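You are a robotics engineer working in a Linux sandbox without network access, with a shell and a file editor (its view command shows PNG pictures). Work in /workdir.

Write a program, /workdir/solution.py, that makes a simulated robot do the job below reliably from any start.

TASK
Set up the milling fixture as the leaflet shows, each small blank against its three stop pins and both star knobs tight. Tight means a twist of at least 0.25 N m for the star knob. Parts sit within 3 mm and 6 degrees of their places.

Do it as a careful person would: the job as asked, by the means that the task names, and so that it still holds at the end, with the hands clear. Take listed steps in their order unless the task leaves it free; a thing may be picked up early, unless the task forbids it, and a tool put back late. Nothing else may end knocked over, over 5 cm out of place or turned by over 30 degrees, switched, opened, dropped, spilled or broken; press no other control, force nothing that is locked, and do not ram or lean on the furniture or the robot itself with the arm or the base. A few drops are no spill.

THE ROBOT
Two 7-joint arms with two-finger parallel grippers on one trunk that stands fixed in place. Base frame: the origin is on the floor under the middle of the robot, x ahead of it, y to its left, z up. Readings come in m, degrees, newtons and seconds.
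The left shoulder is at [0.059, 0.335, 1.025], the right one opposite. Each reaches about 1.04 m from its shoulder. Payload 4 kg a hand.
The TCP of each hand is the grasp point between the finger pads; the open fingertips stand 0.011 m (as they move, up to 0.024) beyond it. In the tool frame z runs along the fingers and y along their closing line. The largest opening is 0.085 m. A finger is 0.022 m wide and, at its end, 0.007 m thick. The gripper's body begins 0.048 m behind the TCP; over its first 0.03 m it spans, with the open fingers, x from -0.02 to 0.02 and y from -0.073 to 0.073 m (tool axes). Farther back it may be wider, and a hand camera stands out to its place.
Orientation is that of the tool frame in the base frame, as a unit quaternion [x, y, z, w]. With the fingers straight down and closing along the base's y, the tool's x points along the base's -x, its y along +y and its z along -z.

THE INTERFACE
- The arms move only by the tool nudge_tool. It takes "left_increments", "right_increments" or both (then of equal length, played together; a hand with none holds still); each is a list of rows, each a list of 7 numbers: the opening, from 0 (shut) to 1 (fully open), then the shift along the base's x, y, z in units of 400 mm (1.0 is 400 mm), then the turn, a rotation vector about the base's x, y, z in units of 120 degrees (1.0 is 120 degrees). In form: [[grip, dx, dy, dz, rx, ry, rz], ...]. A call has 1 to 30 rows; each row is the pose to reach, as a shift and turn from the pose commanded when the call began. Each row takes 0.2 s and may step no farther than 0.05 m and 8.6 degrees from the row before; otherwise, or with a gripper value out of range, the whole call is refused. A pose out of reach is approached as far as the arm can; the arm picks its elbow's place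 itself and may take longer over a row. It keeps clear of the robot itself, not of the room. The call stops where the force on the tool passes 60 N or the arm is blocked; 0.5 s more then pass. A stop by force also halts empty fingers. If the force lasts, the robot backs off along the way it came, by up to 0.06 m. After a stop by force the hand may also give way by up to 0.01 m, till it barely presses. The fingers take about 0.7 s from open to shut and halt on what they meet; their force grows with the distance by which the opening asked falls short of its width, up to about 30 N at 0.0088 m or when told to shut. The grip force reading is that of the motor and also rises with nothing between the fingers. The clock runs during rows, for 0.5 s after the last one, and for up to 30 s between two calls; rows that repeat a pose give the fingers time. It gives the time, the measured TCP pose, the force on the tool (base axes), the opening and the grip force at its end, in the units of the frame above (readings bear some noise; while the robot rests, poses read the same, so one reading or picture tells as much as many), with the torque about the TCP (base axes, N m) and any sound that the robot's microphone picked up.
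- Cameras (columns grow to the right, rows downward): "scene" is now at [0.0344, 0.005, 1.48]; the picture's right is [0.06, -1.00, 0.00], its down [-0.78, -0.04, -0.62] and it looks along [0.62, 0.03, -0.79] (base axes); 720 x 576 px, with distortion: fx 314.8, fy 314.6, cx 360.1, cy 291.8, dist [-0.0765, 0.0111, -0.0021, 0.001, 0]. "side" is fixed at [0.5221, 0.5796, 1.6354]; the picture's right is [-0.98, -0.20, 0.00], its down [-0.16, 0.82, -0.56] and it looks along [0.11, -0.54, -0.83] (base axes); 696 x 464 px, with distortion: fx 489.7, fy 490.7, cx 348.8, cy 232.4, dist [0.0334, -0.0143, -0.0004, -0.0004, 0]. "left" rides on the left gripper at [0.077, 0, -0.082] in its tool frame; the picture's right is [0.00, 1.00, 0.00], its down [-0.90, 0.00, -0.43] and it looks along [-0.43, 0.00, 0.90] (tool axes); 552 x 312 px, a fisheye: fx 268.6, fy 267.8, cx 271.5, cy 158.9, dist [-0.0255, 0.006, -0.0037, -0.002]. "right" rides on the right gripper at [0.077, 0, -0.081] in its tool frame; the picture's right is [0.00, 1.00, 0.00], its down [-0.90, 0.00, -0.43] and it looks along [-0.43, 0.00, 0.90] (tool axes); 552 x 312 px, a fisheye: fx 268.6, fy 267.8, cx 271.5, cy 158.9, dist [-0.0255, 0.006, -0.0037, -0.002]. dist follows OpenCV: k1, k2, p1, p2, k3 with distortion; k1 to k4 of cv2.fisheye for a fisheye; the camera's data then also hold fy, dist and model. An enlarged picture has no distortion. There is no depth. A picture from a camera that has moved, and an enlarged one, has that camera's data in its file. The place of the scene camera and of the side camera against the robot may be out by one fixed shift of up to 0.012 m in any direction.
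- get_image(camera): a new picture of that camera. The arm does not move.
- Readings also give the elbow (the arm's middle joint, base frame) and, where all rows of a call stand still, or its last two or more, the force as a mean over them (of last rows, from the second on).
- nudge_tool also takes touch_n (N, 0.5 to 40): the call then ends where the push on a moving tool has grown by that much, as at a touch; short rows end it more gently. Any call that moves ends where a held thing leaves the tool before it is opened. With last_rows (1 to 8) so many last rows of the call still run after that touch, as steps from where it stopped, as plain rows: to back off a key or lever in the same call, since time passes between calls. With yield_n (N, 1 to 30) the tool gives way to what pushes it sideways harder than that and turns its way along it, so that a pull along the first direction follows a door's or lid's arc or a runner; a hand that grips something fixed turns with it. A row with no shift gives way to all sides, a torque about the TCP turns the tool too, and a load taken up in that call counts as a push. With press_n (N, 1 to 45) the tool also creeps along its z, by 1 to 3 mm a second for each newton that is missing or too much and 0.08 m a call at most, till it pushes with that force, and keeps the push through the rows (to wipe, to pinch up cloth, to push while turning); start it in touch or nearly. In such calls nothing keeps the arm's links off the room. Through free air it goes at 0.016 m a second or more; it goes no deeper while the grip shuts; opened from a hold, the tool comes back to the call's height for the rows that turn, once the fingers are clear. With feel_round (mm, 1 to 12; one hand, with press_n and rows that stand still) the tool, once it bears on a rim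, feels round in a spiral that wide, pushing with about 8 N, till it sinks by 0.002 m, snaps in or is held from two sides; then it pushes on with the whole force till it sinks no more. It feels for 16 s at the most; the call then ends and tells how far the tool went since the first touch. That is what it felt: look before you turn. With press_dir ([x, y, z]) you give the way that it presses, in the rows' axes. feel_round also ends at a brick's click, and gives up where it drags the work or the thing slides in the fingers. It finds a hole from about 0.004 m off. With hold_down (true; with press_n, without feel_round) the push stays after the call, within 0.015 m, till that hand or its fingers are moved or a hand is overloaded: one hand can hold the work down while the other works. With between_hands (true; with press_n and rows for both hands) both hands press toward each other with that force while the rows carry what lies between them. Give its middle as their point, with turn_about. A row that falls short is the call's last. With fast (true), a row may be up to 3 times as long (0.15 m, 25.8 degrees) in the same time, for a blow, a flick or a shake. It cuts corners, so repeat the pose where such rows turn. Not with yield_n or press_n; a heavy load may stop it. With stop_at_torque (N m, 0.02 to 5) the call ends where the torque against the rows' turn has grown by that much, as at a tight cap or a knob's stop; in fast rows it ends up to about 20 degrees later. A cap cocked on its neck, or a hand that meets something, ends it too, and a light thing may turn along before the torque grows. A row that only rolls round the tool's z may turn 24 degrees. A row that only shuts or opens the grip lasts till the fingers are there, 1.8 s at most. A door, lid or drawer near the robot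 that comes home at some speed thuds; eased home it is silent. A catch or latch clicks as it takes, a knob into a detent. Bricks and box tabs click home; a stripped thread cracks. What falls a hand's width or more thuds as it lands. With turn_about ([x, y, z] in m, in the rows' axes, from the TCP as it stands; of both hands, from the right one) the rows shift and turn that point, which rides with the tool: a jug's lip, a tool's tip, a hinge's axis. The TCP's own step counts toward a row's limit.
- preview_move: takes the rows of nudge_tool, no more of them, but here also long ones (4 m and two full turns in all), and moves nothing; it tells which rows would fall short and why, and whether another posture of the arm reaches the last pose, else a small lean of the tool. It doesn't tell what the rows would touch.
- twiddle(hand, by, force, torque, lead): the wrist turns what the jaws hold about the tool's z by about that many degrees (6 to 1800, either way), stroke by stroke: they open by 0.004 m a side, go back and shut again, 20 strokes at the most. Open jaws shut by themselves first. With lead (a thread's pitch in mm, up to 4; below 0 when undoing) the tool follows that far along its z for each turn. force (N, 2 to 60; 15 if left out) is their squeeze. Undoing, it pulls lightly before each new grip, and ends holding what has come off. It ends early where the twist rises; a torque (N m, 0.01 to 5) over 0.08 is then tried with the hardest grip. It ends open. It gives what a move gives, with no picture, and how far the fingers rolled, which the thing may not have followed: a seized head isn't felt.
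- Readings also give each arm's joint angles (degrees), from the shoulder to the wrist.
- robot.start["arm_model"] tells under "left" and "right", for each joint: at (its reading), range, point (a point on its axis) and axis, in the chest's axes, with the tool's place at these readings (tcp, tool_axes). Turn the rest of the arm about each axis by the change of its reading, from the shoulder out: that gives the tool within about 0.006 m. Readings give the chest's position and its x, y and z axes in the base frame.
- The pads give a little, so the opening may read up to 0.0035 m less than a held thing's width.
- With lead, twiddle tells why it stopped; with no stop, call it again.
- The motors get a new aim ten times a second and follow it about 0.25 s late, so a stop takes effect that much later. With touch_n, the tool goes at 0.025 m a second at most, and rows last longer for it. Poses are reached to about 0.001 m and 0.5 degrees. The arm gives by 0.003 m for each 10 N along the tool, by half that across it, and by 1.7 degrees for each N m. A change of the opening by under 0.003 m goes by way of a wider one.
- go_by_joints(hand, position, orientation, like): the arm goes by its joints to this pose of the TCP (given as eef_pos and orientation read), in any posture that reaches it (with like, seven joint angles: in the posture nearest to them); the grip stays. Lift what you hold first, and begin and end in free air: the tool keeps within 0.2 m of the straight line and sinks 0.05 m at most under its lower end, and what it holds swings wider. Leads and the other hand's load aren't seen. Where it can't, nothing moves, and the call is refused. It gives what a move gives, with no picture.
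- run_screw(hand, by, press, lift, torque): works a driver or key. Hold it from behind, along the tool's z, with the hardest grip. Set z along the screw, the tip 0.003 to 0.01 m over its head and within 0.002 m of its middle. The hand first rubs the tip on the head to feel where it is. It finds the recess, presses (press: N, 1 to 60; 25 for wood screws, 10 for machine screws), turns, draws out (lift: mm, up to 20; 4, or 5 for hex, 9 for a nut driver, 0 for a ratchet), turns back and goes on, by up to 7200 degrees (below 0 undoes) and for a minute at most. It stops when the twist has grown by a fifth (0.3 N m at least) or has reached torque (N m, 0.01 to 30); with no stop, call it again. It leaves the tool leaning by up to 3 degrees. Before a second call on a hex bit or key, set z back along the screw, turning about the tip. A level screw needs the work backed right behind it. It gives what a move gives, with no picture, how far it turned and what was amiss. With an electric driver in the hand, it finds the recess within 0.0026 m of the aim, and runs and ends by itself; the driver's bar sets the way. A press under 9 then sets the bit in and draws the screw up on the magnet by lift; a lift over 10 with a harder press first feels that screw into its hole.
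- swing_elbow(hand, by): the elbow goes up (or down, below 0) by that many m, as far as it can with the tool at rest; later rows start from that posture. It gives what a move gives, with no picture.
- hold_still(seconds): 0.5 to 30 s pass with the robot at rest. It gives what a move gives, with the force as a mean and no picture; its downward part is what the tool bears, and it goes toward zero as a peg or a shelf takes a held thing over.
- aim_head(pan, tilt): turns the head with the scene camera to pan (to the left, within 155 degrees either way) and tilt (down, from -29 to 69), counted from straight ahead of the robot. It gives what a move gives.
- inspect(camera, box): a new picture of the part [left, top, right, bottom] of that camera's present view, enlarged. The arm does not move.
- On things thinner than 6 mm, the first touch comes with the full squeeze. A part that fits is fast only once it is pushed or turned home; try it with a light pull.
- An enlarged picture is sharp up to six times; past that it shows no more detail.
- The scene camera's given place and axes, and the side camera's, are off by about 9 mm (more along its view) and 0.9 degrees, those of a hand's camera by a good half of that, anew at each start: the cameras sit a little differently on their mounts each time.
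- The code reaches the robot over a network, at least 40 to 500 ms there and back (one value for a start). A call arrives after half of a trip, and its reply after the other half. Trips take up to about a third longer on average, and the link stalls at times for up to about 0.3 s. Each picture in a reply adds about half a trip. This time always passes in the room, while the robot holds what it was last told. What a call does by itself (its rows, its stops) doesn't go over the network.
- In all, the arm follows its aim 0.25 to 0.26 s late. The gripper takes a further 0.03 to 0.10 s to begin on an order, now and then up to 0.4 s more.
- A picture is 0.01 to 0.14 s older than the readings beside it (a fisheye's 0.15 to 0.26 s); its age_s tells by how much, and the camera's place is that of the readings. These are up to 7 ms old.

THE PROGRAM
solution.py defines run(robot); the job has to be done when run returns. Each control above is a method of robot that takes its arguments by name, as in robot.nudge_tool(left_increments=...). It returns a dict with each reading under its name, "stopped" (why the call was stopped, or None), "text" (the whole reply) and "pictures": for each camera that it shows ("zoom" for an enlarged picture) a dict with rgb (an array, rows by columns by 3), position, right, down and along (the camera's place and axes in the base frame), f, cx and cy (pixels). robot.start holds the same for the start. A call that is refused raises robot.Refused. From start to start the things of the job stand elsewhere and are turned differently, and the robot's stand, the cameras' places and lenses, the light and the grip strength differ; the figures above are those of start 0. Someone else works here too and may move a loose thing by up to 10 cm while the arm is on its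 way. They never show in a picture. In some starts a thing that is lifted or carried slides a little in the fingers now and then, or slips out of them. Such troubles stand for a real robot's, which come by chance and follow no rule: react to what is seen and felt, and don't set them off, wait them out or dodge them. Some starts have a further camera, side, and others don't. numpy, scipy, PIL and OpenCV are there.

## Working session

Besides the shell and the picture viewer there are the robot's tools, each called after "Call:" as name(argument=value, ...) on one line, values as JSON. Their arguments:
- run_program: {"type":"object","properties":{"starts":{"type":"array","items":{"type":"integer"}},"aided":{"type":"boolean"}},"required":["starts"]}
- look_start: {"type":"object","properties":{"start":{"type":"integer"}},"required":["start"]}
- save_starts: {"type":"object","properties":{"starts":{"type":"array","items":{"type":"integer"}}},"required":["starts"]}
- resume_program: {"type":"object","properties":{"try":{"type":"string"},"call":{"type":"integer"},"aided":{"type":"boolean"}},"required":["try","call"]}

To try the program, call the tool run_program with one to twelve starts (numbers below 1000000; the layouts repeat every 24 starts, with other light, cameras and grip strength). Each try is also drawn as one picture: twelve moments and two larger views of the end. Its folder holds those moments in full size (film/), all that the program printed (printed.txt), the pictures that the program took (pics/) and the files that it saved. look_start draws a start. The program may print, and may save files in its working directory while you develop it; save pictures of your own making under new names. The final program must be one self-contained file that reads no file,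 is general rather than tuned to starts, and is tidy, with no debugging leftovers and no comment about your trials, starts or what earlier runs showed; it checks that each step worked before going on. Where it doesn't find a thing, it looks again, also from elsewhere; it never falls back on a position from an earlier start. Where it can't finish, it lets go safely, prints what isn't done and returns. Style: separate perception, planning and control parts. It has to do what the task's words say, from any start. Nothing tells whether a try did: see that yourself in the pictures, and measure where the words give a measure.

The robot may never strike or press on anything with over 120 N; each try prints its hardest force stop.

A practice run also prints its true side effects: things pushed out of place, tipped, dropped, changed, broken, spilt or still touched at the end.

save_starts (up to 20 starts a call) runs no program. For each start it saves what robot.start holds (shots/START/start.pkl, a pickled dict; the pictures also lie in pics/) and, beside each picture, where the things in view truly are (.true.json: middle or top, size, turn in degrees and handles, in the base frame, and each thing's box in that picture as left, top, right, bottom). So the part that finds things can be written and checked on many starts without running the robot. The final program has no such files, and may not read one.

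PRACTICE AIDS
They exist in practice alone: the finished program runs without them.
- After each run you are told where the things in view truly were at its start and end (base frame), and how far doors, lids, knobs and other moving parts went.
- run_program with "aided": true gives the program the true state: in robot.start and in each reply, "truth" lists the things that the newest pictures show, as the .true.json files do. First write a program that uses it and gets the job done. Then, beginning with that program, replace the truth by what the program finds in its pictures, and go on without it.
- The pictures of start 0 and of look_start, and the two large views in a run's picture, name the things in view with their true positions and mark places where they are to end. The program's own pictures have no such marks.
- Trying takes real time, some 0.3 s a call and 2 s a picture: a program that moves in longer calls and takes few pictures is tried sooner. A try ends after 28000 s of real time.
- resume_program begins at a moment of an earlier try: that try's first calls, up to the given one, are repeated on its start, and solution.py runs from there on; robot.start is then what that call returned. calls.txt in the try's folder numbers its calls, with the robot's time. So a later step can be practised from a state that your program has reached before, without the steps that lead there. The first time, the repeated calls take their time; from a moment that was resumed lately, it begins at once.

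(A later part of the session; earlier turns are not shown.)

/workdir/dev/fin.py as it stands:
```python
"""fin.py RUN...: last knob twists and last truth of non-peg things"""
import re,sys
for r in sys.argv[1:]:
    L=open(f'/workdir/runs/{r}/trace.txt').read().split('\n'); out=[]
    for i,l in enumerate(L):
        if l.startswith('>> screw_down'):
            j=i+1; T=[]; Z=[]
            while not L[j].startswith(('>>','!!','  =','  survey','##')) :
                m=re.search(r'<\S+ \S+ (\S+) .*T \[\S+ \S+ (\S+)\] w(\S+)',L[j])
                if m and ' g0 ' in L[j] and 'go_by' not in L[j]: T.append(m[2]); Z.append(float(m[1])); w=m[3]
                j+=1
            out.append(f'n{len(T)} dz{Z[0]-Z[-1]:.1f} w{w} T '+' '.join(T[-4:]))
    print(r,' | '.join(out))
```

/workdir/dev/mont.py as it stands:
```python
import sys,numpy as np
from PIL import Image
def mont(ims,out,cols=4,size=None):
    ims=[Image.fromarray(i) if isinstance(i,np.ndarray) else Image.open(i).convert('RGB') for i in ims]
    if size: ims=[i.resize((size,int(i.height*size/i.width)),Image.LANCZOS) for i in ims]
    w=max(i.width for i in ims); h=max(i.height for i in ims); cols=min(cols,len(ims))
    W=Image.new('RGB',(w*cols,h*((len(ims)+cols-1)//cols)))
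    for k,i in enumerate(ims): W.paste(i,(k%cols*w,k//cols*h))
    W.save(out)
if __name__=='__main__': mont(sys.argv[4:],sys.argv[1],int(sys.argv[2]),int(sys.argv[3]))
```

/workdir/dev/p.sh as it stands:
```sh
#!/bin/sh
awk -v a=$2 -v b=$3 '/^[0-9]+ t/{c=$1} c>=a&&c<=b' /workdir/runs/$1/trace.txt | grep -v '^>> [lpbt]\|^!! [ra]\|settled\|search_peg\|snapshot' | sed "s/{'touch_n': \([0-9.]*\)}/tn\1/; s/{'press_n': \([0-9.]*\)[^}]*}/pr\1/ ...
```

```bash
cd /workdir; cat src/b_perception.py
```

```text
# ======================================================================================================
# Perception: pictures in, poses out
# ======================================================================================================

# Weights on log R, G, B that are high on a colour and low round it. Grey things reflect whatever is
# near, so their edges count in either sense.
COLOUR_CUES = {'black': (-0.33, -0.34, -0.33), 'brass': (0.5, 0.0, -1.0), 'yellow': (0.5, 0.5, -1.0),
               'blue': (-0.6, -0.4, 1.0), 'red': (1.0, -1.0, 0.0), 'white': (1.0, -0.7, 0.3),
               'bright': (0.66, 0.67, 0.67)}
# log(R/G) and log(B/G) of each colour, less those of the green bench top.
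CHROMA = {'bench': (0.0, 0.0), 'grey': (0.3, 0.2), 'red': (1.3, 0.25), 'blue': (-0.2, 0.65),
          'brass': (0.5, -0.55)}
# The same for telling a whole part from all that may lie round it.
MASK_CUES = {'black': (0.7, -2.0, 0.3), 'brass': (0.7, 0.3, -1.0), 'red': (0.8, -0.2, -0.6), 'blue': (-1.0, 0.0, 1.0)}
FAINTEST_EDGE = 0.04


class View:
    """An enlarged, undistorted picture with the corrected pose of its camera."""

    def __init__(self, picture, mount):
        self.log_rgb = np.log(picture['rgb'].astype(np.float32) + 10)
        self.reported = np.eye(4)
        axes = np.c_[picture['right'], picture['down'], picture['along']]
        self.reported[:3, :3] = Rotation.from_matrix(axes).as_matrix()
        self.reported[:3, 3] = np.array(picture['position']) * 1000
        self.pose = self.reported @ mount
        self.focal = picture['f']
        self.centre = np.array([picture['cx'], picture['cy']])
        self.hidden = np.zeros(self.log_rgb.shape[:2], np.uint8)

    def project(self, points, pose=None):
        pose = self.pose if pose is None else pose
        local = (points - pose[:3, 3]) @ pose[:3, :3]
        return local[..., :2] / np.maximum(local[..., 2:], 1.0) * self.focal + self.centre

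    def pixels_per_mm(self, point):
        return self.focal / max((point - origin(self.pose)) @ self.pose[:3, 2], 1.0)

    def hiding(self, solids, margin):
        """This view with the silhouettes of convex solids, each given by its points, left out."""
        view = copy.copy(self)
        view.hidden = self.hidden.copy()
        for points in solids:
            corners = cv2.convexHull(np.round(self.project(points)).astype(np.int32))
            cv2.fillConvexPoly(view.hidden, corners, 1)
            cv2.polylines(view.hidden, [corners], True, 1, 2 * margin + 1)
        return view

    def shows(self, pixels):
        height, width = self.hidden.shape
        column, row = np.round(pixels[..., 0]).astype(int), np.round(pixels[..., 1]).astype(int)
        inside = (column >= 2) & (column < width - 2) & (row >= 2) & (row < height - 2)
        return inside & (self.hidden[row.clip(0, height - 1), column.clip(0, width - 1)] == 0)

    def colours_at(self, points):
        return sample(self.log_rgb, self.project(points))


def sample(image, pixels):
    where = [pixels[..., 1], pixels[..., 0]]
    return np.stack([map_coordinates(image[..., k], where, order=1, mode='nearest') for k in range(3)], -1)


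def disc(size):
    return cv2.getStructuringElement(cv2.MORPH_ELLIPSE, (int(size) | 1,) * 2)


def contrast(inside, outside, colour):
    """How much of an edge of that colour lies between two log colours."""
    if colour in COLOUR_CUES:
        return (inside - outside) @ np.float32(COLOUR_CUES[colour])
    step = inside - outside
    return np.abs(step.mean(-1)) + np.abs(step[..., 0] + step[..., 2] - 2 * step[..., 1]) / 2


def find_edges(view, pixels, normals, reach, colour):
    """For each pixel, the offset along its normal to the best edge within reach, and its strength."""
    steps = np.arange(-np.ceil(reach) - 1.25, np.ceil(reach) + 1.3, 0.25)
    smooth = cv2.GaussianBlur(view.log_rgb, (0, 0), 0.7)
    profile = sample(smooth, pixels[:, None] + steps[:, None] * normals[:, None])
    strength = contrast(profile[:, :-10], profile[:, 10:], colour)
    offsets = steps[5:-5]
    best = np.argmax(strength * (1 - 0.3 * (offsets / offsets[-1]) ** 2), axis=1)
    return offsets[best], strength[np.arange(len(best)), best]


def silhouette(view, pose, hull, count, longest=np.inf):
    """Points round the silhouette of a convex hull (in its own frame) and their normals in the picture."""
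    pixels = view.project(apply(pose, hull))
    first = cv2.convexHull(pixels.astype(np.float32), returnPoints=False)[:, 0]
    second = np.roll(first, -1)
    sides = pixels[second] - pixels[first]
    lengths = np.linalg.norm(sides, axis=1) + 1e-9
    used = lengths * (np.linalg.norm(hull[second, :2] - hull[first, :2], axis=1) < longest)
    ends = np.cumsum(used)
    along = (np.arange(count) + 0.5) / count * ends[-1]
    side = np.searchsorted(ends, along)
    share = ((ends[side] - along) / lengths[side])[:, None]
    normals = sides[side, ::-1] * [1, -1] / lengths[side, None]
    return hull[first[side]] * share + hull[second[side]] * (1 - share), normals


def outline(view, kind, pose):
    """The edges by which a thing shows: its silhouette and the rim of its bore."""
    points, normals = silhouette(view, pose, kind.hull, 120 if kind.length > 50 else 72,
                                 longest=4.0 if kind is KNOB else np.inf)
    if kind.bore:
        rim, outward = silhouette(view, pose, circle(kind.bore, kind.height), 36)
        points, normals = np.r_[points, rim], np.r_[normals, -outward]
    return points, normals


def nudged(pose, values):
    """The pose of a level thing, shifted along x, y and z and turned about the upright."""
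    return shift(*values[:3]) @ turn_about(origin(pose), (0, 0, values[3])) @ pose


def search_outline(view, kind, poses, step):
    """The one of these nearby poses at which the outline lies best on edges."""
    points, normals = outline(view, kind, poses[len(poses) // 2])
    spread = max(1.0, 0.6 * step * view.pixels_per_mm(origin(poses[0])))
    smooth = cv2.GaussianBlur(view.log_rgb, (0, 0), 0.6 * spread)
    pixels = view.project(np.stack([apply(pose, points) for pose in poses]))
    strength = contrast(sample(smooth, pixels - spread * normals), sample(smooth, pixels + spread * normals),
                        kind.colour)
    return poses[np.argmax((np.sqrt(strength.clip(0, 0.6)) * view.shows(pixels)).sum(axis=1))]


def edge_support(view, kind, pose):
    """The share of the visible outline that lies on an edge in the picture."""
    points, normals = outline(view, kind, pose)
    pixels = view.project(apply(pose, points))
    visible = view.shows(pixels)
    near = max(1.2, 0.55 * view.pixels_per_mm(origin(pose)))
    offsets, strength = find_edges(view, pixels, normals, 2.5 * near, kind.colour)
    good = visible & (np.abs(offsets) <= near) & (strength > FAINTEST_EDGE)
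    return good.sum() / max(visible.sum(), 0.3 * len(points))


def fit_outline(view, kind, start):
    """Moves a pose until the outline lies on the picture's edges. Only a blank on the plate may rise or sink."""
    values = np.zeros(4)
    free = np.array([True, True, kind is BLANK_ON_PLATE, kind.period > 0])
    scale = view.pixels_per_mm(origin(start))
    for reach in (max(3.0, 1.6 * scale), max(2.0, 1.0 * scale), max(2.0, 0.6 * scale)):
        points, normals = outline(view, kind, nudged(start, values))
        pixels = view.project(apply(nudged(start, values), points))
        offsets, strength = find_edges(view, pixels, normals, reach, kind.colour)
        edges = pixels + offsets[:, None] * normals
        weight = view.shows(pixels) * (strength > FAINTEST_EDGE)

        def misfit(trial):
            gaps = view.project(apply(nudged(start, free * trial), points)) - edges
            return np.r_[(gaps * normals).sum(axis=1) * weight, 0.02 * trial]

        values = free * least_squares(misfit, values, loss='cauchy', f_scale=reach / 4, max_nfev=12).x
    return nudged(start, values)


def locate(view, thing, reach):
    """Finds a standing thing within reach of where it is expected: its pose and its edge support."""
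    kind = thing.kind
    step, swing = max(1.0, reach / 10), 36.0 if kind is KNOB else 6.0
    offsets = np.arange(-np.ceil(reach / step), np.ceil(reach / step) + 1) * step
    turns = np.linspace(-swing, swing, 2 * int(swing * kind.length / 250) + 3) if kind.period else [0.0]
    headings = [nudged(thing.pose, (0, 0, 0, angle)) for angle in turns]
    poses = [shift(x, y) @ pose for pose in headings for x in offsets for y in offsets]
    pose = fit_outline(view, kind, search_outline(view, kind, poses, step))
    return pose, edge_support(view, kind, pose)


# ---- The plate's rings, which also calibrate the cameras ----------------------------------------------

class Plan:
    """Views redrawn as seen from straight above, true to scale at one height."""

    def __init__(self, views, low, high, z, pitch):
        self.low, self.z, self.pitch = np.asarray(low, float), z, pitch
        x, y = np.meshgrid(np.arange(low[0], high[0], pitch), np.arange(low[1], high[1], pitch))
        self.points = np.stack([x, y, np.full_like(x, z)], axis=-1)
        self.log_rgb = np.zeros(self.points.shape, np.float32)
        self.seen = np.zeros(x.shape, bool)
        for view in views:
            pixels = view.project(self.points).astype(np.float32)
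            shown = view.shows(pixels)
            blur = max(0.6, 0.4 * pitch * view.pixels_per_mm(self.points.mean(axis=(0, 1))))
            colours = cv2.remap(cv2.GaussianBlur(view.log_rgb, (0, 0), blur), pixels, None, cv2.INTER_LINEAR)
            if (shown & self.seen).any():
                colours += np.median((self.log_rgb - colours)[shown & self.seen], axis=0)
            self.log_rgb[shown & ~self.seen] = colours[shown & ~self.seen]
            self.seen |= shown

    def place(self, cell):
        return self.low + np.asarray(cell) * self.pitch

    def blobs(self, mask, thinnest):
        """The points of each connected patch of the mask, without its parts that are thinner than given."""
        mask = cv2.morphologyEx(np.uint8(mask), cv2.MORPH_OPEN, np.ones((int(thinnest / self.pitch),) * 2))
        count, labels = cv2.connectedComponents(mask)
        return [self.points[labels == label] for label in range(1, count)]

    def wider_than(self, width, mask):
        """The parts of the mask that hold a disc this wide, if it goes on in the same way beyond the plan."""
        radius = int(width / 2 / self.pitch)
        middles = distance_transform_edt(np.pad(mask, radius, mode='edge')) > radius
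        return middles.any() & (distance_transform_edt(~middles) <= radius)[radius:-radius, radius:-radius]

    def covered_by(self, thing, margin=0.0):
        flat = self.points.copy()
        flat[..., 2] = -1000
        return distance_to(thing, flat) < margin


def find_plate(view, low, high, z):
    """The plate's rough pose, from the pattern of its six yellow rings; None if they don't show."""
    plan = Plan([view], low, high, z, 1.5)
    yellow = plan.log_rgb @ np.float32(COLOUR_CUES['yellow'])
    spots = (cv2.GaussianBlur(yellow, (0, 0), 4.8) - cv2.GaussianBlur(yellow, (0, 0), 10)) * plan.seen
    rows, columns = np.nonzero((spots == cv2.dilate(spots, np.ones((13, 13)))) & (spots > 0.03))
    strongest = np.argsort(-spots[rows, columns])[:70]
    found = plan.place(np.c_[columns, rows][strongest]) @ [1, 1j]
    pattern = np.array(PIN_HOLES) @ [1, 1j]
    best, least = None, 20.0
    for (a, b), (p, q) in itertools.product([(2, 5), (1, 4), (0, 5)], itertools.permutations(found, 2)):
        factor = (q - p) / (pattern[b] - pattern[a])
        if abs(abs(factor) - 1) < 0.15:
            gaps = np.abs((p + factor * (pattern - pattern[a]))[:, None] - found)
            misses = gaps.min(axis=1).clip(0, 8)
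            if misses.sum() < least:
                best, least = (pattern[misses < 8], found[gaps.argmin(axis=1)][misses < 8]), misses.sum()
    if best is None:
        return None
    factor, middle = np.polyfit(*best, 1)
    # A pattern that looks too large lies nearer to the camera than was assumed.
    camera = origin(view.pose)
    place = camera + ([middle.real, middle.imag, z] - camera) / abs(factor)
    return shift(*place) @ turn(z=np.angle(factor, deg=True))


def plate_area(plate, size=110):
    return plate[:2, 3] - size, plate[:2, 3] + size, plate[2, 3]


@dataclass
class Sighting:
    """The rings that one picture shows."""
    camera: str
    view: View
    rings: np.ndarray           # their places on the plate
    pixels: np.ndarray

    def gaps(self, plate, mount):
        return self.view.project(apply(plate, self.rings), self.view.reported @ mount) - self.pixels


def sight_rings(camera, view, rough):
    """Finds the rings of a plate whose pose is roughly known; None if too few show."""
    plate = find_plate(view, *plate_area(rough, 140))
    rings, pixels = [], []
    for index, ring in enumerate(RINGS if plate is not None else []):
        radius, colour = (8.35, 'yellow') if index < len(PIN_HOLES) else (9.4, 'black')
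        flat = Kind('ring', 2 * radius, 2 * radius, 0, radius, colour, period=0, hull=circle(radius, 0, 40))
        pose, support = locate(view, Thing(flat, plate @ shift(*ring)), 4.0)
        if support > 0.7 and view.shows(view.project(apply(pose, flat.hull))).mean() > 0.8:
            rings.append(ring)
            pixels.append(view.project(origin(pose)))
    return Sighting(camera, view, np.array(rings), np.array(pixels)) if len(rings) >= 5 else None


def small_motion(values):
    return shift(*values[:3]) @ turn(*values[3:6])


def calibrate_hands(sightings, plate):
    """The plate's exact pose and each hand camera's error of mount; None if the sightings don't agree."""
    cameras = sorted({sighting.camera for sighting in sightings})

    def unpack(values):
        mounts = {camera: small_motion(values[4 + 6 * k:]) for k, camera in enumerate(cameras)}
        return shift(*values[:3]) @ plate @ turn(z=values[3]), mounts

    def misfit(values):
        pose, mounts = unpack(values)
        gaps = [sighting.gaps(pose, mounts[sighting.camera]) for sighting in sightings]
        # The noise of a pose reading moves all rings of a picture together, so their mean counts less.
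        gaps = [(gap - 0.8 * gap.mean(axis=0)).ravel() for gap in gaps]
        return np.concatenate(gaps + [values[4:] * np.tile([0.02] * 3 + [0.2] * 3, len(cameras))])

    fit = least_squares(misfit, np.zeros(4 + 6 * len(cameras)), loss='soft_l1', f_scale=0.3)
    return unpack(fit.x) if np.median(np.abs(fit.fun)) < 0.8 else None


def calibrate_fixed_camera(sighting, plate):
    """The error of mount of a camera, from its sighting of a plate whose pose is known."""
    def misfit(values):
        return np.r_[sighting.gaps(plate, small_motion(values)).ravel() / 0.3, values[:3] / 12, values[3:] / 0.9]

    return small_motion(least_squares(misfit, np.zeros(6), loss='soft_l1', f_scale=2.0).x)


def registered(view, plate):
    """The view with its last bit of error taken out, by the studs and corner screws that it shows."""
    offsets = []
    for mark in fixture_things(plate):
        if mark.kind in (STUD, SCREW) and view.shows(view.project(apply(mark.pose, mark.kind.hull))).mean() > 0.8:
            pose, support = locate(view, mark, 2.0)
            if support > 0.85:
                offsets.append(origin(mark.pose) - origin(pose))
    view = copy.copy(view)
    view.pose = shift(*np.median(offsets or np.zeros((1, 3)), axis=0)) @ view.pose
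    return view


# ---- The survey of the bench ---------------------------------------------------------------------------

class ColourPlan(Plan):
    """A plan whose cells are sorted by colour, with the bench top as the reference."""

    def __init__(self, views, low, high, z, pitch=2.0):
        super().__init__(views, low, high, z, pitch)
        chroma = self.log_rgb[..., [0, 2]] - self.log_rgb[..., [1]]
        greenest = self.seen & (chroma.sum(-1) <= np.percentile(chroma.sum(-1)[self.seen], 40))
        chroma -= np.median(chroma[greenest], axis=0)
        self.light = self.log_rgb.mean(-1) - np.median(self.log_rgb[greenest].mean(-1))
        nearest = np.argmin([np.linalg.norm(chroma - value, axis=-1) for value in CHROMA.values()], axis=0)
        self.masks = {name: (nearest == k) & self.seen for k, name in enumerate(CHROMA)}
        self.masks['black'] = (self.light < -0.45) & self.masks['grey']
        light = np.uint8((self.light > 0.15) & self.masks['grey'])
        self.masks['white'] = cv2.morphologyEx(light, cv2.MORPH_CLOSE, disc(1.4 * BUTTON.width / pitch)) > 0
        self.masks['grey'] &= ~self.masks['black']


def match_rectangles(plan, mask, kind, count):
    """Rough poses of the places where the mask is most like the top of this kind of thing."""
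    size = int(np.hypot(kind.length, kind.width) / 2 / plan.pitch) + 5
    x, y = np.meshgrid(*[np.arange(-size, size + 1) * plan.pitch] * 2)
    cells = np.stack([x, y, np.full_like(x, -1000)], axis=-1)
    angles = np.arange(0, 180, 6) if kind.period == 180 else [0]
    scores = []
    for angle in angles:
        distance = distance_to(Thing(kind, turn(z=angle)), cells)
        inside, border = distance < -1.5, (distance > 1.5) & (distance < 7)
        kernel = np.float32(inside / inside.sum() - 0.7 * border / border.sum())
        scores.append(cv2.filter2D(mask.astype(np.float32), -1, kernel, borderType=cv2.BORDER_CONSTANT))
    best, score = np.argmax(scores, axis=0), np.max(scores, axis=0)
    poses = []
    while len(poses) < count and score.max() > 0.45:
        row, column = np.unravel_index(score.argmax(), score.shape)
        poses.append(shift(*plan.place((column, row)), plan.z - kind.height) @ turn(z=angles[best[row, column]]))
        score[plan.covered_by(Thing(kind, poses[-1]), 0.4 * kind.width)] = 0
    return poses


def best_view(views, point):
    """The picture that has this point nearest to its middle."""
    return min(views, key=lambda view: np.abs(view.project(point) / view.hidden.shape[::-1] - 0.5).max()
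               + (not view.shows(view.project(point))))


def peg_in(view, hole):
    """The peg that seems to stand in a hole, by its colour and by its height or outline; or None."""
    ray = origin(view.pose) - origin(hole)
    from_above = ray[2] > 1.7 * np.hypot(*ray[:2])
    ground = np.median(view.colours_at(apply(hole, circle(16, 0, 16))), axis=0)
    for kind, cue, least in ((PIN, 'yellow', 0.35), (BUTTON, 'black', 0.55)):
        foot, top, above = (np.median(contrast(view.colours_at(apply(hole, circle(3, z, 12))), ground, cue))
                            for z in (3, kind.height - 1, kind.height + 0.72 * kind.width))
        peg = Thing(kind, hole)
        if min(foot, top) > least and (locate(view, peg, 3.0)[1] > 0.7 if from_above else above < 0.82 * top):
            return peg
    return None


def find_at(view, goal):
    """The part that stands at or near its goal, or None."""
    if goal.kind.shank:
        peg = peg_in(view, goal.pose)
        return peg if peg and peg.kind is goal.kind else None
    for reach in (3.0, 10.0, 20.0):
        pose, support = locate(view, goal, reach)
        if support > 0.55:
            return Thing(goal.kind, pose)
    return None


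class Survey:
    """What stands on the bench round the fixture, from pictures taken from afar."""

    def __init__(self, views, plate):
        self.plate = plate
        self.bench = plate[2, 3] - PLATE_THICKNESS
        self.low, self.high = work_area(plate)
        self.things = []
        fixture = [np.r_[rounded_box(160, 240, 8, 0), rounded_box(160, 240, 8, -4)],
                   np.r_[rounded_box(104, 112, 8, 0), rounded_box(104, 112, 8, 46), rounded_box(104, 40, 19, 90)]]
        self.views = [view.hiding([apply(plate, solid) for solid in fixture], 1) for view in views]
        for hole in holes_in(self.find(RACK, 2)):
            self.things += filter(None, [peg_in(best_view(self.views, origin(hole)), hole)])
        self.find(KNOB, 2)
        self.find(CLAMP, 2)
        self.find(BLANK, 2)
        for tray in self.find(TRAY, 1):
            self.find_washers(tray)
        self.find_backdrop()

    def find(self, kind, count):
        plan = ColourPlan(self.views, self.low, self.high, self.bench + kind.height)
        mask = plan.masks[kind.colour] & ~plan.wider_than(170, plan.seen & ~plan.masks['bench'])
        for thing in self.things:
            mask &= ~plan.covered_by(thing, 2.0)
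        found = []
        for pose in match_rectangles(plan, mask, kind, count + 4):
            pose, support = locate(best_view(self.views, origin(pose)), Thing(kind, pose), 20.0)
            if support > 0.55 and (kind is not BLANK or support > 0.75 and self.is_plain(Thing(kind, pose))):
                found.append((support, Thing(kind, pose)))
        kept = []
        for _, thing in sorted(found, key=lambda entry: -entry[0]):
            if len(kept) < count and all(distance_to(other, origin(thing.pose)) > 0 for other in kept):
                kept.append(thing)
        self.things += kept
        return kept

    def is_plain(self, thing):
        """Tells a blank from the washer tray, which has much the same outline."""
        x, y = np.meshgrid(np.arange(-42.0, 43, 2), np.arange(-14.0, 15, 2))
        top = apply(thing.pose, np.stack([x, y, np.full_like(x, thing.kind.height)], axis=-1))
        light = best_view(self.views, origin(thing.pose)).colours_at(top).mean(-1)
        detail = cv2.GaussianBlur(light, (0, 0), 0.6) - cv2.GaussianBlur(light, (0, 0), 2.5)
        return np.percentile(np.abs(detail), 75) < 0.018

    def find_washers(self, tray):
        """Washers hardly show from afar, so each rib is taken to bear one until a hand has looked."""
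        for slot in TRAY_SLOTS:
            self.things += [Thing(RIB, tray.pose @ shift(*slot)), Thing(WASHER, tray.pose @ shift(*slot, RIB.height))]

    def find_backdrop(self):
        """Large things behind the fixture, such as the leaflet's stand, as a row of tall obstacles."""
        plan = ColourPlan(self.views, (self.plate[0, 3] + 100, self.low[1]), self.high, self.bench)
        mask = plan.seen & ~plan.masks['bench']
        for thing in self.things:
            mask &= ~plan.covered_by(thing, 1.6 * thing.kind.height)
        blobs = [blob for blob in plan.blobs(mask, 10) if len(blob) * plan.pitch ** 2 > 6000]
        for blob, y in itertools.product(blobs, np.arange(self.low[1], self.high[1], 40)):
            strip = blob[np.abs(blob[:, 1] - y) <= 20]
            if len(strip):
                low, high = strip.min(axis=0), strip.max(axis=0) + [50, 0, 0]
                kind = Kind('backdrop', *(high - low)[:2] + 2, 120, 1)
                self.things.append(Thing(kind, shift(*(low + high) / 2)))


def work_area(plate):
    """The low and high corner of the stretch of bench where the parts are looked for."""
    return plate[:2, 3] - [270, 470], plate[:2, 3] + [330, 470]


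# ---- Parts that have fallen ------------------------------------------------------------------------------

def unexplained(view, kind, things, margin):
    """The view without the known things that could be taken for this kind of part."""
    alike = ('black', 'red', 'blue') if kind.colour == 'black' else (kind.colour, 'red')
    return view.hiding([thing.points() for thing in things if thing.kind.colour in alike], margin)


def spot_fallen(view, kind, plate, things):
    """Rough places of the patches of a part's colour that no known thing explains, the likeliest first."""
    radius, area = kind.length / 2, 1.1 * kind.width * (kind.height + kind.shank)
    plan = ColourPlan([unexplained(view, kind, things, 2)], *work_area(plate),
                      plate[2, 3] - PLATE_THICKNESS + radius, 1.0)
    floors = [thing for thing in things if thing.kind.length > 50]
    camera, spots = origin(view.pose), []
    for blob in sorted(plan.blobs(plan.masks[kind.colour], 5), key=lambda blob: abs(np.log(len(blob) / area))):
        ray = camera + np.linspace(0.7, 1, 400)[:, None] * (blob.mean(axis=0) - camera)
        gaps = np.array([distance_to(floor, ray - [0, 0, radius + 0.5]) for floor in floors])
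        met = np.argmax(gaps.min(axis=0) < 0)
        if 0.11 < len(blob) / area < 3.3 and floors[gaps[:, met].argmin()].kind.name != 'backdrop':
            spots.append(ray[met])
    return spots


def colour_masks(views, kind, point):
    """For each view, the pixels of the part that lies near a point."""
    cues, scales = [], [view.pixels_per_mm(point) for view in views]
    for view, scale in zip(views, scales):
        cue = cv2.GaussianBlur(view.log_rgb, (0, 0), 1.5) @ np.float32(MASK_CUES[kind.colour])
        away = np.linalg.norm(np.indices(cue.shape)[::-1].transpose(1, 2, 0) - view.project(point), axis=-1)
        near = (away / scale < np.hypot(kind.height + kind.shank, kind.width) / 2 + 13) & (view.hidden == 0)
        cues.append(np.where(near, cue, -np.inf))
    peaks = [np.sort(cue, axis=None)[-int(0.15 * (kind.width * scale) ** 2):][0] for cue, scale in zip(cues, scales)]
    masks = []
    for cue, peak, scale in zip(cues, peaks, scales):
        mask = np.uint8(cue > max(peak, np.median(peaks)) - 0.6)
        for operation, size in ((cv2.MORPH_CLOSE, 1.5), (cv2.MORPH_OPEN, 3.5), (cv2.MORPH_CLOSE, 4.0)):
            mask = cv2.morphologyEx(mask, operation, disc(size * scale))
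        contours = cv2.findContours(mask, cv2.RETR_EXTERNAL, cv2.CHAIN_APPROX_SIMPLE)[0]
        areas = list(map(cv2.contourArea, contours))
        large = [contour for contour, area in zip(contours, areas) if area > 0.3 * max(areas)]
        masks.append(cv2.drawContours(np.zeros_like(mask), large, -1, 1, cv2.FILLED) > 0)
    return masks


def locate_fallen(views, kind, point, things):
    """A part that lies in any way near a point, from close views, and the share of its area that misfits."""
    views = [unexplained(view, kind, things, 4) for view in views]
    masks = colour_masks(views, kind, point)
    centres = [(view, np.argwhere(mask).mean(axis=0)[::-1]) for view, mask in zip(views, masks) if mask.any()]
    if len(centres) < 2:
        return None, np.inf
    point = least_squares(lambda trial: np.ravel([view.project(trial) - seen for view, seen in centres]), point).x
    level, near = point[2] + kind.length / 2, [thing for thing in things if distance_to(thing, point) < 45]
    views = [view.hiding([thing.points().clip([-np.inf, -np.inf, level]) for thing in things if thing.top > level], 2)
             for view in views]
    rim = max((hole[2, 3] for hole in holes_in(things) if np.linalg.norm(hole[:2, 3] - point[:2]) < 8), default=0)

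    def pose_of(values):
        return (shift(*point + values[:3]) @ turn(z=5 * values[3]) @ turn(y=5 * values[4])
                @ shift(z=0.37 * kind.shank - kind.height / 2))

    def misfit(values):
        head, *shank = (apply(pose_of(values), solid) for solid in kind.solids)
        solids = [head] + [points.clip([-np.inf, -np.inf, rim]) for points in shank]
        wrong = 0.0
        for view, mask in zip(views, masks):
            drawn = np.zeros(mask.shape, np.uint8)
            for solid in solids:
                cv2.fillConvexPoly(drawn, cv2.convexHull(np.int32(8 * view.project(solid))), 1, shift=3)
            wrong += np.count_nonzero((drawn != mask) & (view.hidden == 0))
        sunk = -clearance(np.concatenate(solids), near, 0.0)
        return wrong / sum(map(np.count_nonzero, masks)) + 0.04 * max(0.0, sunk - 0.5)

    def refined(start):
        return minimize(misfit, start, method='Nelder-Mead',
                        options={'initial_simplex': start + 2 * np.eye(6, 5), 'xatol': 0.05, 'fatol': 0.001}).x

    starts = [np.array([0, 0, 0, yaw, pitch]) / 5 for pitch in range(0, 181, 30)
              for yaw in range(0, 360, 20 if pitch % 180 else 360)]
    best = min(map(refined, sorted(starts, key=misfit)[:5] + [starts[0], starts[-1]]), key=misfit)
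    best = min(best, refined(best + np.array([0, 0, 0, 0, 180]) / 5), key=misfit)
    return settled(Thing(kind, pose_of(best)), things), misfit(best)


def settled(part, things):
    """The part exactly upright, level or upside down and on its floor, if it was measured nearly so."""
    axis, middle = part.pose[:3, 2], [0, 0, part.kind.height / 2]
    angle = tilt(part.pose)
    if abs(wrap(angle, 90)) < min(10, 300 / part.kind.height):
        angle -= wrap(angle, 90)
    yaw = np.degrees(np.arctan2(axis[1], axis[0]))
    pose = shift(*apply(part.pose, middle)) @ turn(z=yaw) @ turn(y=angle) @ inverse(shift(*middle))
    gap = Thing(part.kind, pose).surface()[:, 2].min() - floor_under(apply(pose, middle), things)
    return Thing(part.kind, raised(pose, -gap) if abs(gap) < 2.5 else pose)


def find_flat(view, kind, low, high, things):
    """A part that lies flat on anything within a rectangle and is not among the things, or None."""
    view = view.hiding([thing.points() for thing in things if thing.kind is kind], 2)
    best, most = None, 0.6
    for x, y in itertools.product(np.arange(low[0], high[0], 16), np.arange(low[1], high[1], 16)):
        pose, support = locate(view, Thing(kind, shift(x, y, floor_under([x, y], things))), 10.0)
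        if support > most and abs(floor_under(origin(pose), things) - pose[2, 3]) < 1:
            best, most = Thing(kind, pose), support
    return best
```

Call:
resume_program(try="033_start127", call=777, aided=true)

```text
start 127: the program ran to its end; ended at 1730 s after 146 calls; force stops 0; side effects: none; picture: runs/034_start127/film.png
truly, at the start (base frame, m): rest button middle [0.642, 0.379, 0.759], turned -93.0 degrees; rest button middle [0.639, 0.333, 0.759], turned -93.0 degrees; rest button middle [0.637, 0.288, 0.759], turned -93.0 degrees; rest button middle [0.688, 0.377, 0.759], turned -93.0 degrees; rest button middle [0.685, 0.331, 0.759], turned -93.0 degrees; rest button middle [0.683, 0.285, 0.759], turned -93.0 degrees; stop pin middle [0.581, -0.16, 0.767], turned -99.0 degrees; stop pin middle [0.574, -0.205, 0.767], turned -99.0 degrees; stop pin middle [0.566, -0.251, 0.767], turned -99.0 degrees; stop pin middle [0.626, -0.167, 0.767], turned -99.0 degrees; stop pin middle [0.619, -0.213, 0.767], turned -99.0 degrees; stop pin middle [0.612, -0.258, 0.767], turned -99.0 degrees; small blank middle [0.888, 0.214, 0.75], turned -126.0 degrees; bridge clamp middle [0.855, 0.343, 0.747], turned -14.0 degrees; thick washer middle [0.595, 0.059, 0.754], turned -121.0 degrees; small blank middle [0.719, -0.162, 0.75], turned -87.0 degrees
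truly, at the end (base frame, m): rest button middle [0.723, 0.094, 0.764], turned -22.0 degrees; rest button middle [0.755, 0.08, 0.764], turned -121.0 degrees; rest button middle [0.723, -0.014, 0.764], turned -74.0 degrees; rest button middle [0.689, 0.08, 0.765], turned -122.0 degrees; rest button middle [0.689, 0.0, 0.765], turned -75.0 degrees; rest button middle [0.755, 0.0, 0.764], turned -74.0 degrees; stop pin middle [0.759, 0.113, 0.773], turned -56.0 degrees; stop pin middle [0.689, 0.112, 0.773], turned -79.0 degrees; stop pin middle [0.781, 0.084, 0.773], turned -56.0 degrees; stop pin middle [0.782, -0.004, 0.773], turned -111.0 degrees; stop pin middle [0.759, -0.032, 0.773], turned -90.0 degrees; stop pin middle [0.689, -0.033, 0.773], turned 153.0 degrees; small blank middle [0.726, -0.004, 0.786], turned -90.0 degrees; bridge clamp middle [0.758, 0.04, 0.803], turned -90.0 degrees; thick washer middle [0.693, 0.04, 0.813], turned -119.0 degrees; small blank middle [0.725, 0.085, 0.786], turned -89.0 degrees
real 200s cpu 5s
```

```bash
cd /workdir/dev; cat off.py; grep -n "spot_fallen" ../runs/033_start123/trace.txt | head -20 | cut -c1-250
```

```text
"""offline helpers"""
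import sys,glob,pickle; sys.path.insert(0,'/workdir/dev')
import core; from core import *
from mont import mont
np.set_printoptions(precision=2,suppress=True,linewidth=200)
def load(run):
    d=glob.glob(f'/workdir/runs/{int(run):03d}_*')[0] if str(run).isdigit() else run
    return pickle.load(open(d+'/log.pkl','rb'))
def view(L,i,hidden=True):
    p,pose,h,n,c=L['views'][i]; p={**p,'rgb':cv2.imdecode(p['rgb'],1)}
    v=View(p,np.eye(4)); v.pose=pose; v.rgb=p['rgb'].copy(); v.name=n; v.call=c
    if hidden: v.hidden=np.unpackbits(h)[:v.hidden.size].reshape(v.hidden.shape).copy()
    return v
def draw(v,things,col=(255,0,255),r=0):
    for t in things:
        if t.kind.hull is None: pts=rounded_box(t.kind.length,t.kind.width,1,0); cv2.polylines(v.rgb,[np.round(v.project(apply(t.pose,pts))).astype('i4')],True,(0,255,255)); continue
        for u in v.project(apply(t.pose,outline(v,t.kind,t.pose)[0])): cv2.circle(v.rgb,tuple(np.round(u).astype(int).tolist()),r,col,-1)
    return v.rgb
def edge_hidden(v):
    cv2.drawContours(v.rgb,cv2.findContours(v.hidden,cv2.RETR_LIST,cv2.CHAIN_APPROX_NONE)[0],-1,(0,200,255)); return v.rgb
def f(x): return f'<{x[0,3]:.1f} {x[1,3]:.1f} {x[2,3]:.1f} h{heading(x):.1f} t{np.degrees(np.arccos(np.clip(x[2,2],-1,1))):.1f}>'
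222:  = spot_fallen view22 rest button <724.6 39.8 764.7 h0.0 t0.0> [51] -> () 0.1s
223:  = spot_fallen view23 rest button <724.6 39.8 764.7 h0.0 t0.0> [51] -> ([687.3 297.7 747.7]) 0.1s
266:  = spot_fallen view29 rest button <724.6 39.8 764.7 h0.0 t0.0> [51] -> () 0.1s
267:  = spot_fallen view30 rest button <724.6 39.8 764.7 h0.0 t0.0> [51] -> ([670.  439.1 747.7]) 0.1s
479:  = spot_fallen view48 stop pin <724.6 39.8 764.7 h0.0 t0.0> [51] -> ([ 537.3 -326.   745.7]) 0.1s
481:  = spot_fallen view49 stop pin <724.6 39.8 764.7 h0.0 t0.0> [51] -> ([1044.5  456.8  745.7]) 0.1s
489:  = spot_fallen view55 stop pin <724.6 39.8 764.7 h0.0 t0.0> [51] -> () 0.1s
491:  = spot_fallen view56 stop pin <724.6 39.8 764.7 h0.0 t0.0> [51] -> ([1044.   453.6  746. ]) 0.1s
499:  = spot_fallen view61 stop pin <724.6 39.8 764.7 h0.0 t0.0> [51] -> () 0.2s
501:  = spot_fallen view62 stop pin <724.6 39.8 764.7 h0.0 t0.0> [51] -> () 0.2s
505:  = spot_fallen view63 stop pin <724.6 39.8 764.7 h0.0 t0.0> [51] -> ([ 536.4 -325.3  746. ]) 0.1s
508:  = spot_fallen view64 stop pin <724.6 39.8 764.7 h0.0 t0.0> [51] -> () 0.1s
510:  = spot_fallen view65 stop pin <724.6 39.8 764.7 h0.0 t0.0> [51] -> () 0.1s
512:  = spot_fallen view66 stop pin <724.6 39.8 764.7 h0.0 t0.0> [51] -> () 0.2s
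540:  = spot_fallen view68 stop pin <724.6 39.8 764.7 h0.0 t0.0> [50] -> ([ 537.3 -326.   745.7], [ 675.3 -111.4  745.7]) 0.1s
585:  = spot_fallen view75 stop pin <724.6 39.8 764.7 h0.0 t0.0> [50] -> ([ 537.3 -326.   745.7], [ 580.9 -359.1  745.7]) 0.2s
629:  = spot_fallen view82 stop pin <724.6 39.8 764.7 h0.0 t0.0> [51] -> ([ 537.4 -326.   745.7]) 0.1s
631:  = spot_fallen view83 stop pin <724.6 39.8 764.7 h0.0 t0.0> [51] -> ([1044.4  457.   745.7]) 0.1s
639:  = spot_fallen view89 stop pin <724.6 39.8 764.7 h0.0 t0.0> [51] -> () 0.1s
641:  = spot_fallen view90 stop pin <724.6 39.8 764.7 h0.0 t0.0> [51] -> ([1044.4  453.1  746. ]) 0.1s
```

```bash
cd /workdir/dev; sed -n '479,481p;505,507p' ../runs/033_start123/trace.txt | cut -c1-250; ./p.sh 034_start127 777 930 170 | grep -v "g48 d\[0. 0. 0.\]" | awk 'NR<=22 || NR%6==0' | head -60; python3 fin.py 034_start127
```

```text
  = spot_fallen view48 stop pin <724.6 39.8 764.7 h0.0 t0.0> [51] -> ([ 537.3 -326.   745.7]) 0.1s
  = locate_fallen () stop pin [ 537.3 -326.   745.7] [51] -> (None, inf) 0.0s
  = spot_fallen view49 stop pin <724.6 39.8 764.7 h0.0 t0.0> [51] -> ([1044.5  456.8  745.7]) 0.1s
  = spot_fallen view63 stop pin <724.6 39.8 764.7 h0.0 t0.0> [51] -> ([ 536.4 -325.3  746. ]) 0.1s
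  = locate_fallen () stop pin [ 536.4 -325.3  746. ] [51] -> (None, inf) 0.0s
282 t551.1 r  n8 g80 d[209.9  -0.2  -0.1]  <738.9 -260.6 991.5 h-0.2 t35.0> F [ 0.8 -0.1  0.2] T [0.0, 0.04, 0.0] w80.3/0   
778 l n16 g80 d[ 283.4 -294.2 -115. ] <785.5 158.1 881.1 h-30.1 t25.0> F [ 0.4 -0.2 -0. ] T [0.01, 0.04, -0.04] w80.9/0 q [0, 54, -21, 60, 12, 44, 12] 
 truth B [0.723, 0.094, 0.764] yaw -22.0 tilt 0 
 truth B [0.755, 0.08, 0.764] yaw -121.0 tilt 0 
 truth B [0.723, -0.014, 0.765] yaw -74.0 tilt 0 
 truth B [0.689, 0.08, 0.765] yaw -122.0 tilt 0 
 truth B [0.689, 0.0, 0.765] yaw -75.0 tilt 0 
 truth B [0.755, 0.0, 0.764] yaw -74.0 tilt 0 
 truth P [0.759, 0.113, 0.773] yaw -57.0 tilt 2 
 truth P [0.689, 0.112, 0.773] yaw -79.0 tilt 0 
 truth P [0.781, 0.084, 0.773] yaw -56.0 tilt 0 
 truth P [0.782, -0.004, 0.773] yaw -111.0 tilt 1 
 truth P [0.759, -0.032, 0.773] yaw -90.0 tilt 0 
 truth P [0.689, -0.033, 0.773] yaw 153.0 tilt 1 
 truth small blank [0.726, -0.004, 0.786] yaw -90.0 tilt 0 
 truth bridge clamp [0.758, 0.04, 0.803] yaw -90.0 tilt 0 
 truth thick washer [0.693, 0.04, 0.813] yaw -119.0 tilt 0 
 truth small blank [0.725, 0.085, 0.786] yaw -89.0 tilt 0 
 = locate view0 star knob<757.5 41.0 815.7 h-0.1 t0.0> 3.00 -> (<758.2 42.0 815.7 h10.1 t0.0>, 0.93) 0.0s
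780 l n4 g80 d[-64.1 -0.2 0.4] <720.3 158.2 884.6 h-30.0 t25.1> F [-0.5 -0.1 -0.1] T [-0.01, 0.01, -0.02] w80.9/0 
 = locate view1 star knob<693.5 41.1 815.7 h-0.1 t0.0> 3.00 -> (<693.9 42.8 815.7 h27.9 t0.0>, 0.07) 0.0s
 = locate view1 star knob<693.5 41.1 815.7 h-0.1 t0.0> 10.00 -> (<699.2 44.9 815.7 h0.5 t0.0>, 0.28) 0.2s
 = locate view1 star knob<693.5 41.1 815.7 h-0.1 t0.0> 20.00 -> (<699.2 44.9 815.7 h1.1 t0.0>, 0.28) 0.1s
 = locate view2 star knob<693.5 41.1 815.7 h-0.1 t0.0> 3.00 -> (<693.5 47.1 815.7 h-30.7 t0.0>, 0.17) 0.0s
 = locate view3 star knob<693.5 41.1 815.7 h-0.1 t0.0> 20.00 -> (<715.4 55.3 815.7 h38.8 t0.0>, 0.17) 0.2s
>> screw_on Transfer('left', star knob<573.7 153.1 740.2 h16.1 t0.0>, <-4.0 2.8 38.6 h-18.0 t22.0>, 36, <693.5 41.1 815.7 h-12.1 t0.0>, 0.11, 16) star knob<693.5 41.1 815
792 l n3 g0 d[0. 0. 8.] <567.7 153.5 786.5 h-2.7 t22.0> F [ 0.7 -0.6 -1.1] T [0.0, 0.01, -0.03] w36.1/27 
798 l n7 g0 d[ 0. 0. -10.5] tn5.0 <690.1 44.1 864.8 h-30.2 t22.0> F [ 0.2 -2.4 -0.8] T [-0.04, 0.01, -0.02] w36.1/27 STOP touch 
803 l n11 g0 d[4.3 3.7 0. ] {'stop_at_torque': 0.35, 'press_n': 3.0, 'press_dir': [0, 0, -1]} <692.5 44.4 863.0 h-66.3 t22.2> F [-0.4 -3.1 3.2] T [0.06, 0.0, 0.05] w35.8/
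811 l n11 g0 d[4. 3.6 6.5] {'stop_at_torque': 0.35} <692.4 43.9 857.6 h-66.3 t21.6> F [ -0.9 0.9 -12.7] T [0.17, 0.14, -0.02] w36.0/27 
819 l n11 g0 d[ 4.4 4.2 -0.3] {'stop_at_torque': 0.35} <692.1 45.0 863.6 h-66.1 t21.7> F [-0.1 -0.2 0.2] T [-0.01, 0.02, 0.01] w35.5/26 
827 l n11 g0 d[ 4.4 4.2 -0.3] {'stop_at_torque': 0.35} <692.1 45.5 862.5 h-66.2 t21.9> F [-2.8 -0.1 1.4] T [-0.02, 0.04, -0.02] w35.4/27 
835 l n11 g0 d[ 4.4 4.3 -0.2] {'stop_at_torque': 0.35} <691.9 45.5 861.7 h-66.3 t21.7> F [ 0.6 -0.3 0.1] T [0.02, -0.03, -0.04] w36.0/27 
843 l n11 g0 d[ 4.3 4. -0.1] {'stop_at_torque': 0.35} <691.9 45.2 860.4 h-66.3 t22.0> F [ 2.2 -2.4 0.3] T [-0.01, -0.01, 0.04] w36.2/26 
851 l n11 g0 d[ 4.2 4.2 -0.4] {'stop_at_torque': 0.35} <692.1 44.5 861.1 h-66.4 t22.0> F [ 1.8 -1.1 1.5] T [0.03, 0.0, 0.01] w36.1/27 
859 l n11 g0 d[ 4.3 4.2 -0.3] {'stop_at_torque': 0.35} <691.9 45.1 859.9 h-66.2 t22.1> F [ 0.6 -1.6 1.1] T [0.02, 0.02, 0.03] w35.7/26 
867 l n11 g0 d[ 4.5 4.3 -0.2] {'stop_at_torque': 0.35} <691.8 45.5 859.3 h-66.2 t21.9> F [-2.2 0.6 -0.1] T [0.19, -0.04, 0.0] w35.8/26 
875 l n11 g0 d[ 4.5 4.2 -0.2] {'stop_at_torque': 0.35} <691.7 46.3 858.4 h-66.3 t21.7> F [-2.3 1.5 -0. ] T [0.04, -0.02, -0.01] w36.1/27 
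883 l n11 g0 d[ 4.2 4.1 -0.3] {'stop_at_torque': 0.35} <692.2 45.0 858.5 h-66.0 t22.1> F [-0.4 -2.3 2. ] T [0.05, 0.02, 0.0] w36.2/26 
891 l n11 g0 d[ 4.3 4. -0. ] {'stop_at_torque': 0.35} <691.7 45.6 856.4 h-66.1 t21.6> F [-1.6 -1.5 -0.2] T [0.01, -0.02, -0.07] w36.2/27 
899 l n11 g0 d[ 4.3 3.9 -0.4] {'stop_at_torque': 0.35} <689.6 44.9 858.0 h-42.3 t22.3> F [ 0. -1. 1.1] T [0.01, -0.01, -0.19] w35.6/27 STOP the torque grew by the amount 
905 l n2 g0 d[0. 0. 0.] <687.0 40.0 857.8 h11.9 t22.3> F [ 0.5 -1.4 0.9] T [0.19, 0.0, 0.0] w36.2/27 
911 l n4 g0 d[0.4 0.5 0. ] <686.0 42.2 856.7 h-25.4 t22.0> F [-3.4 -2.4 1.9] T [-0.01, -0.04, 0.45] w36.5/27 
917 l n4 g0 d[0.6 0.1 0. ] <691.5 45.6 856.2 h-62.7 t21.8> F [2. 2.2 0.4] T [0.0, 0.04, 0.44] w35.4/26 

034_start127 n67 dz8.2 w35.4/26 T 0.21 0.07 0.19 0.44
```

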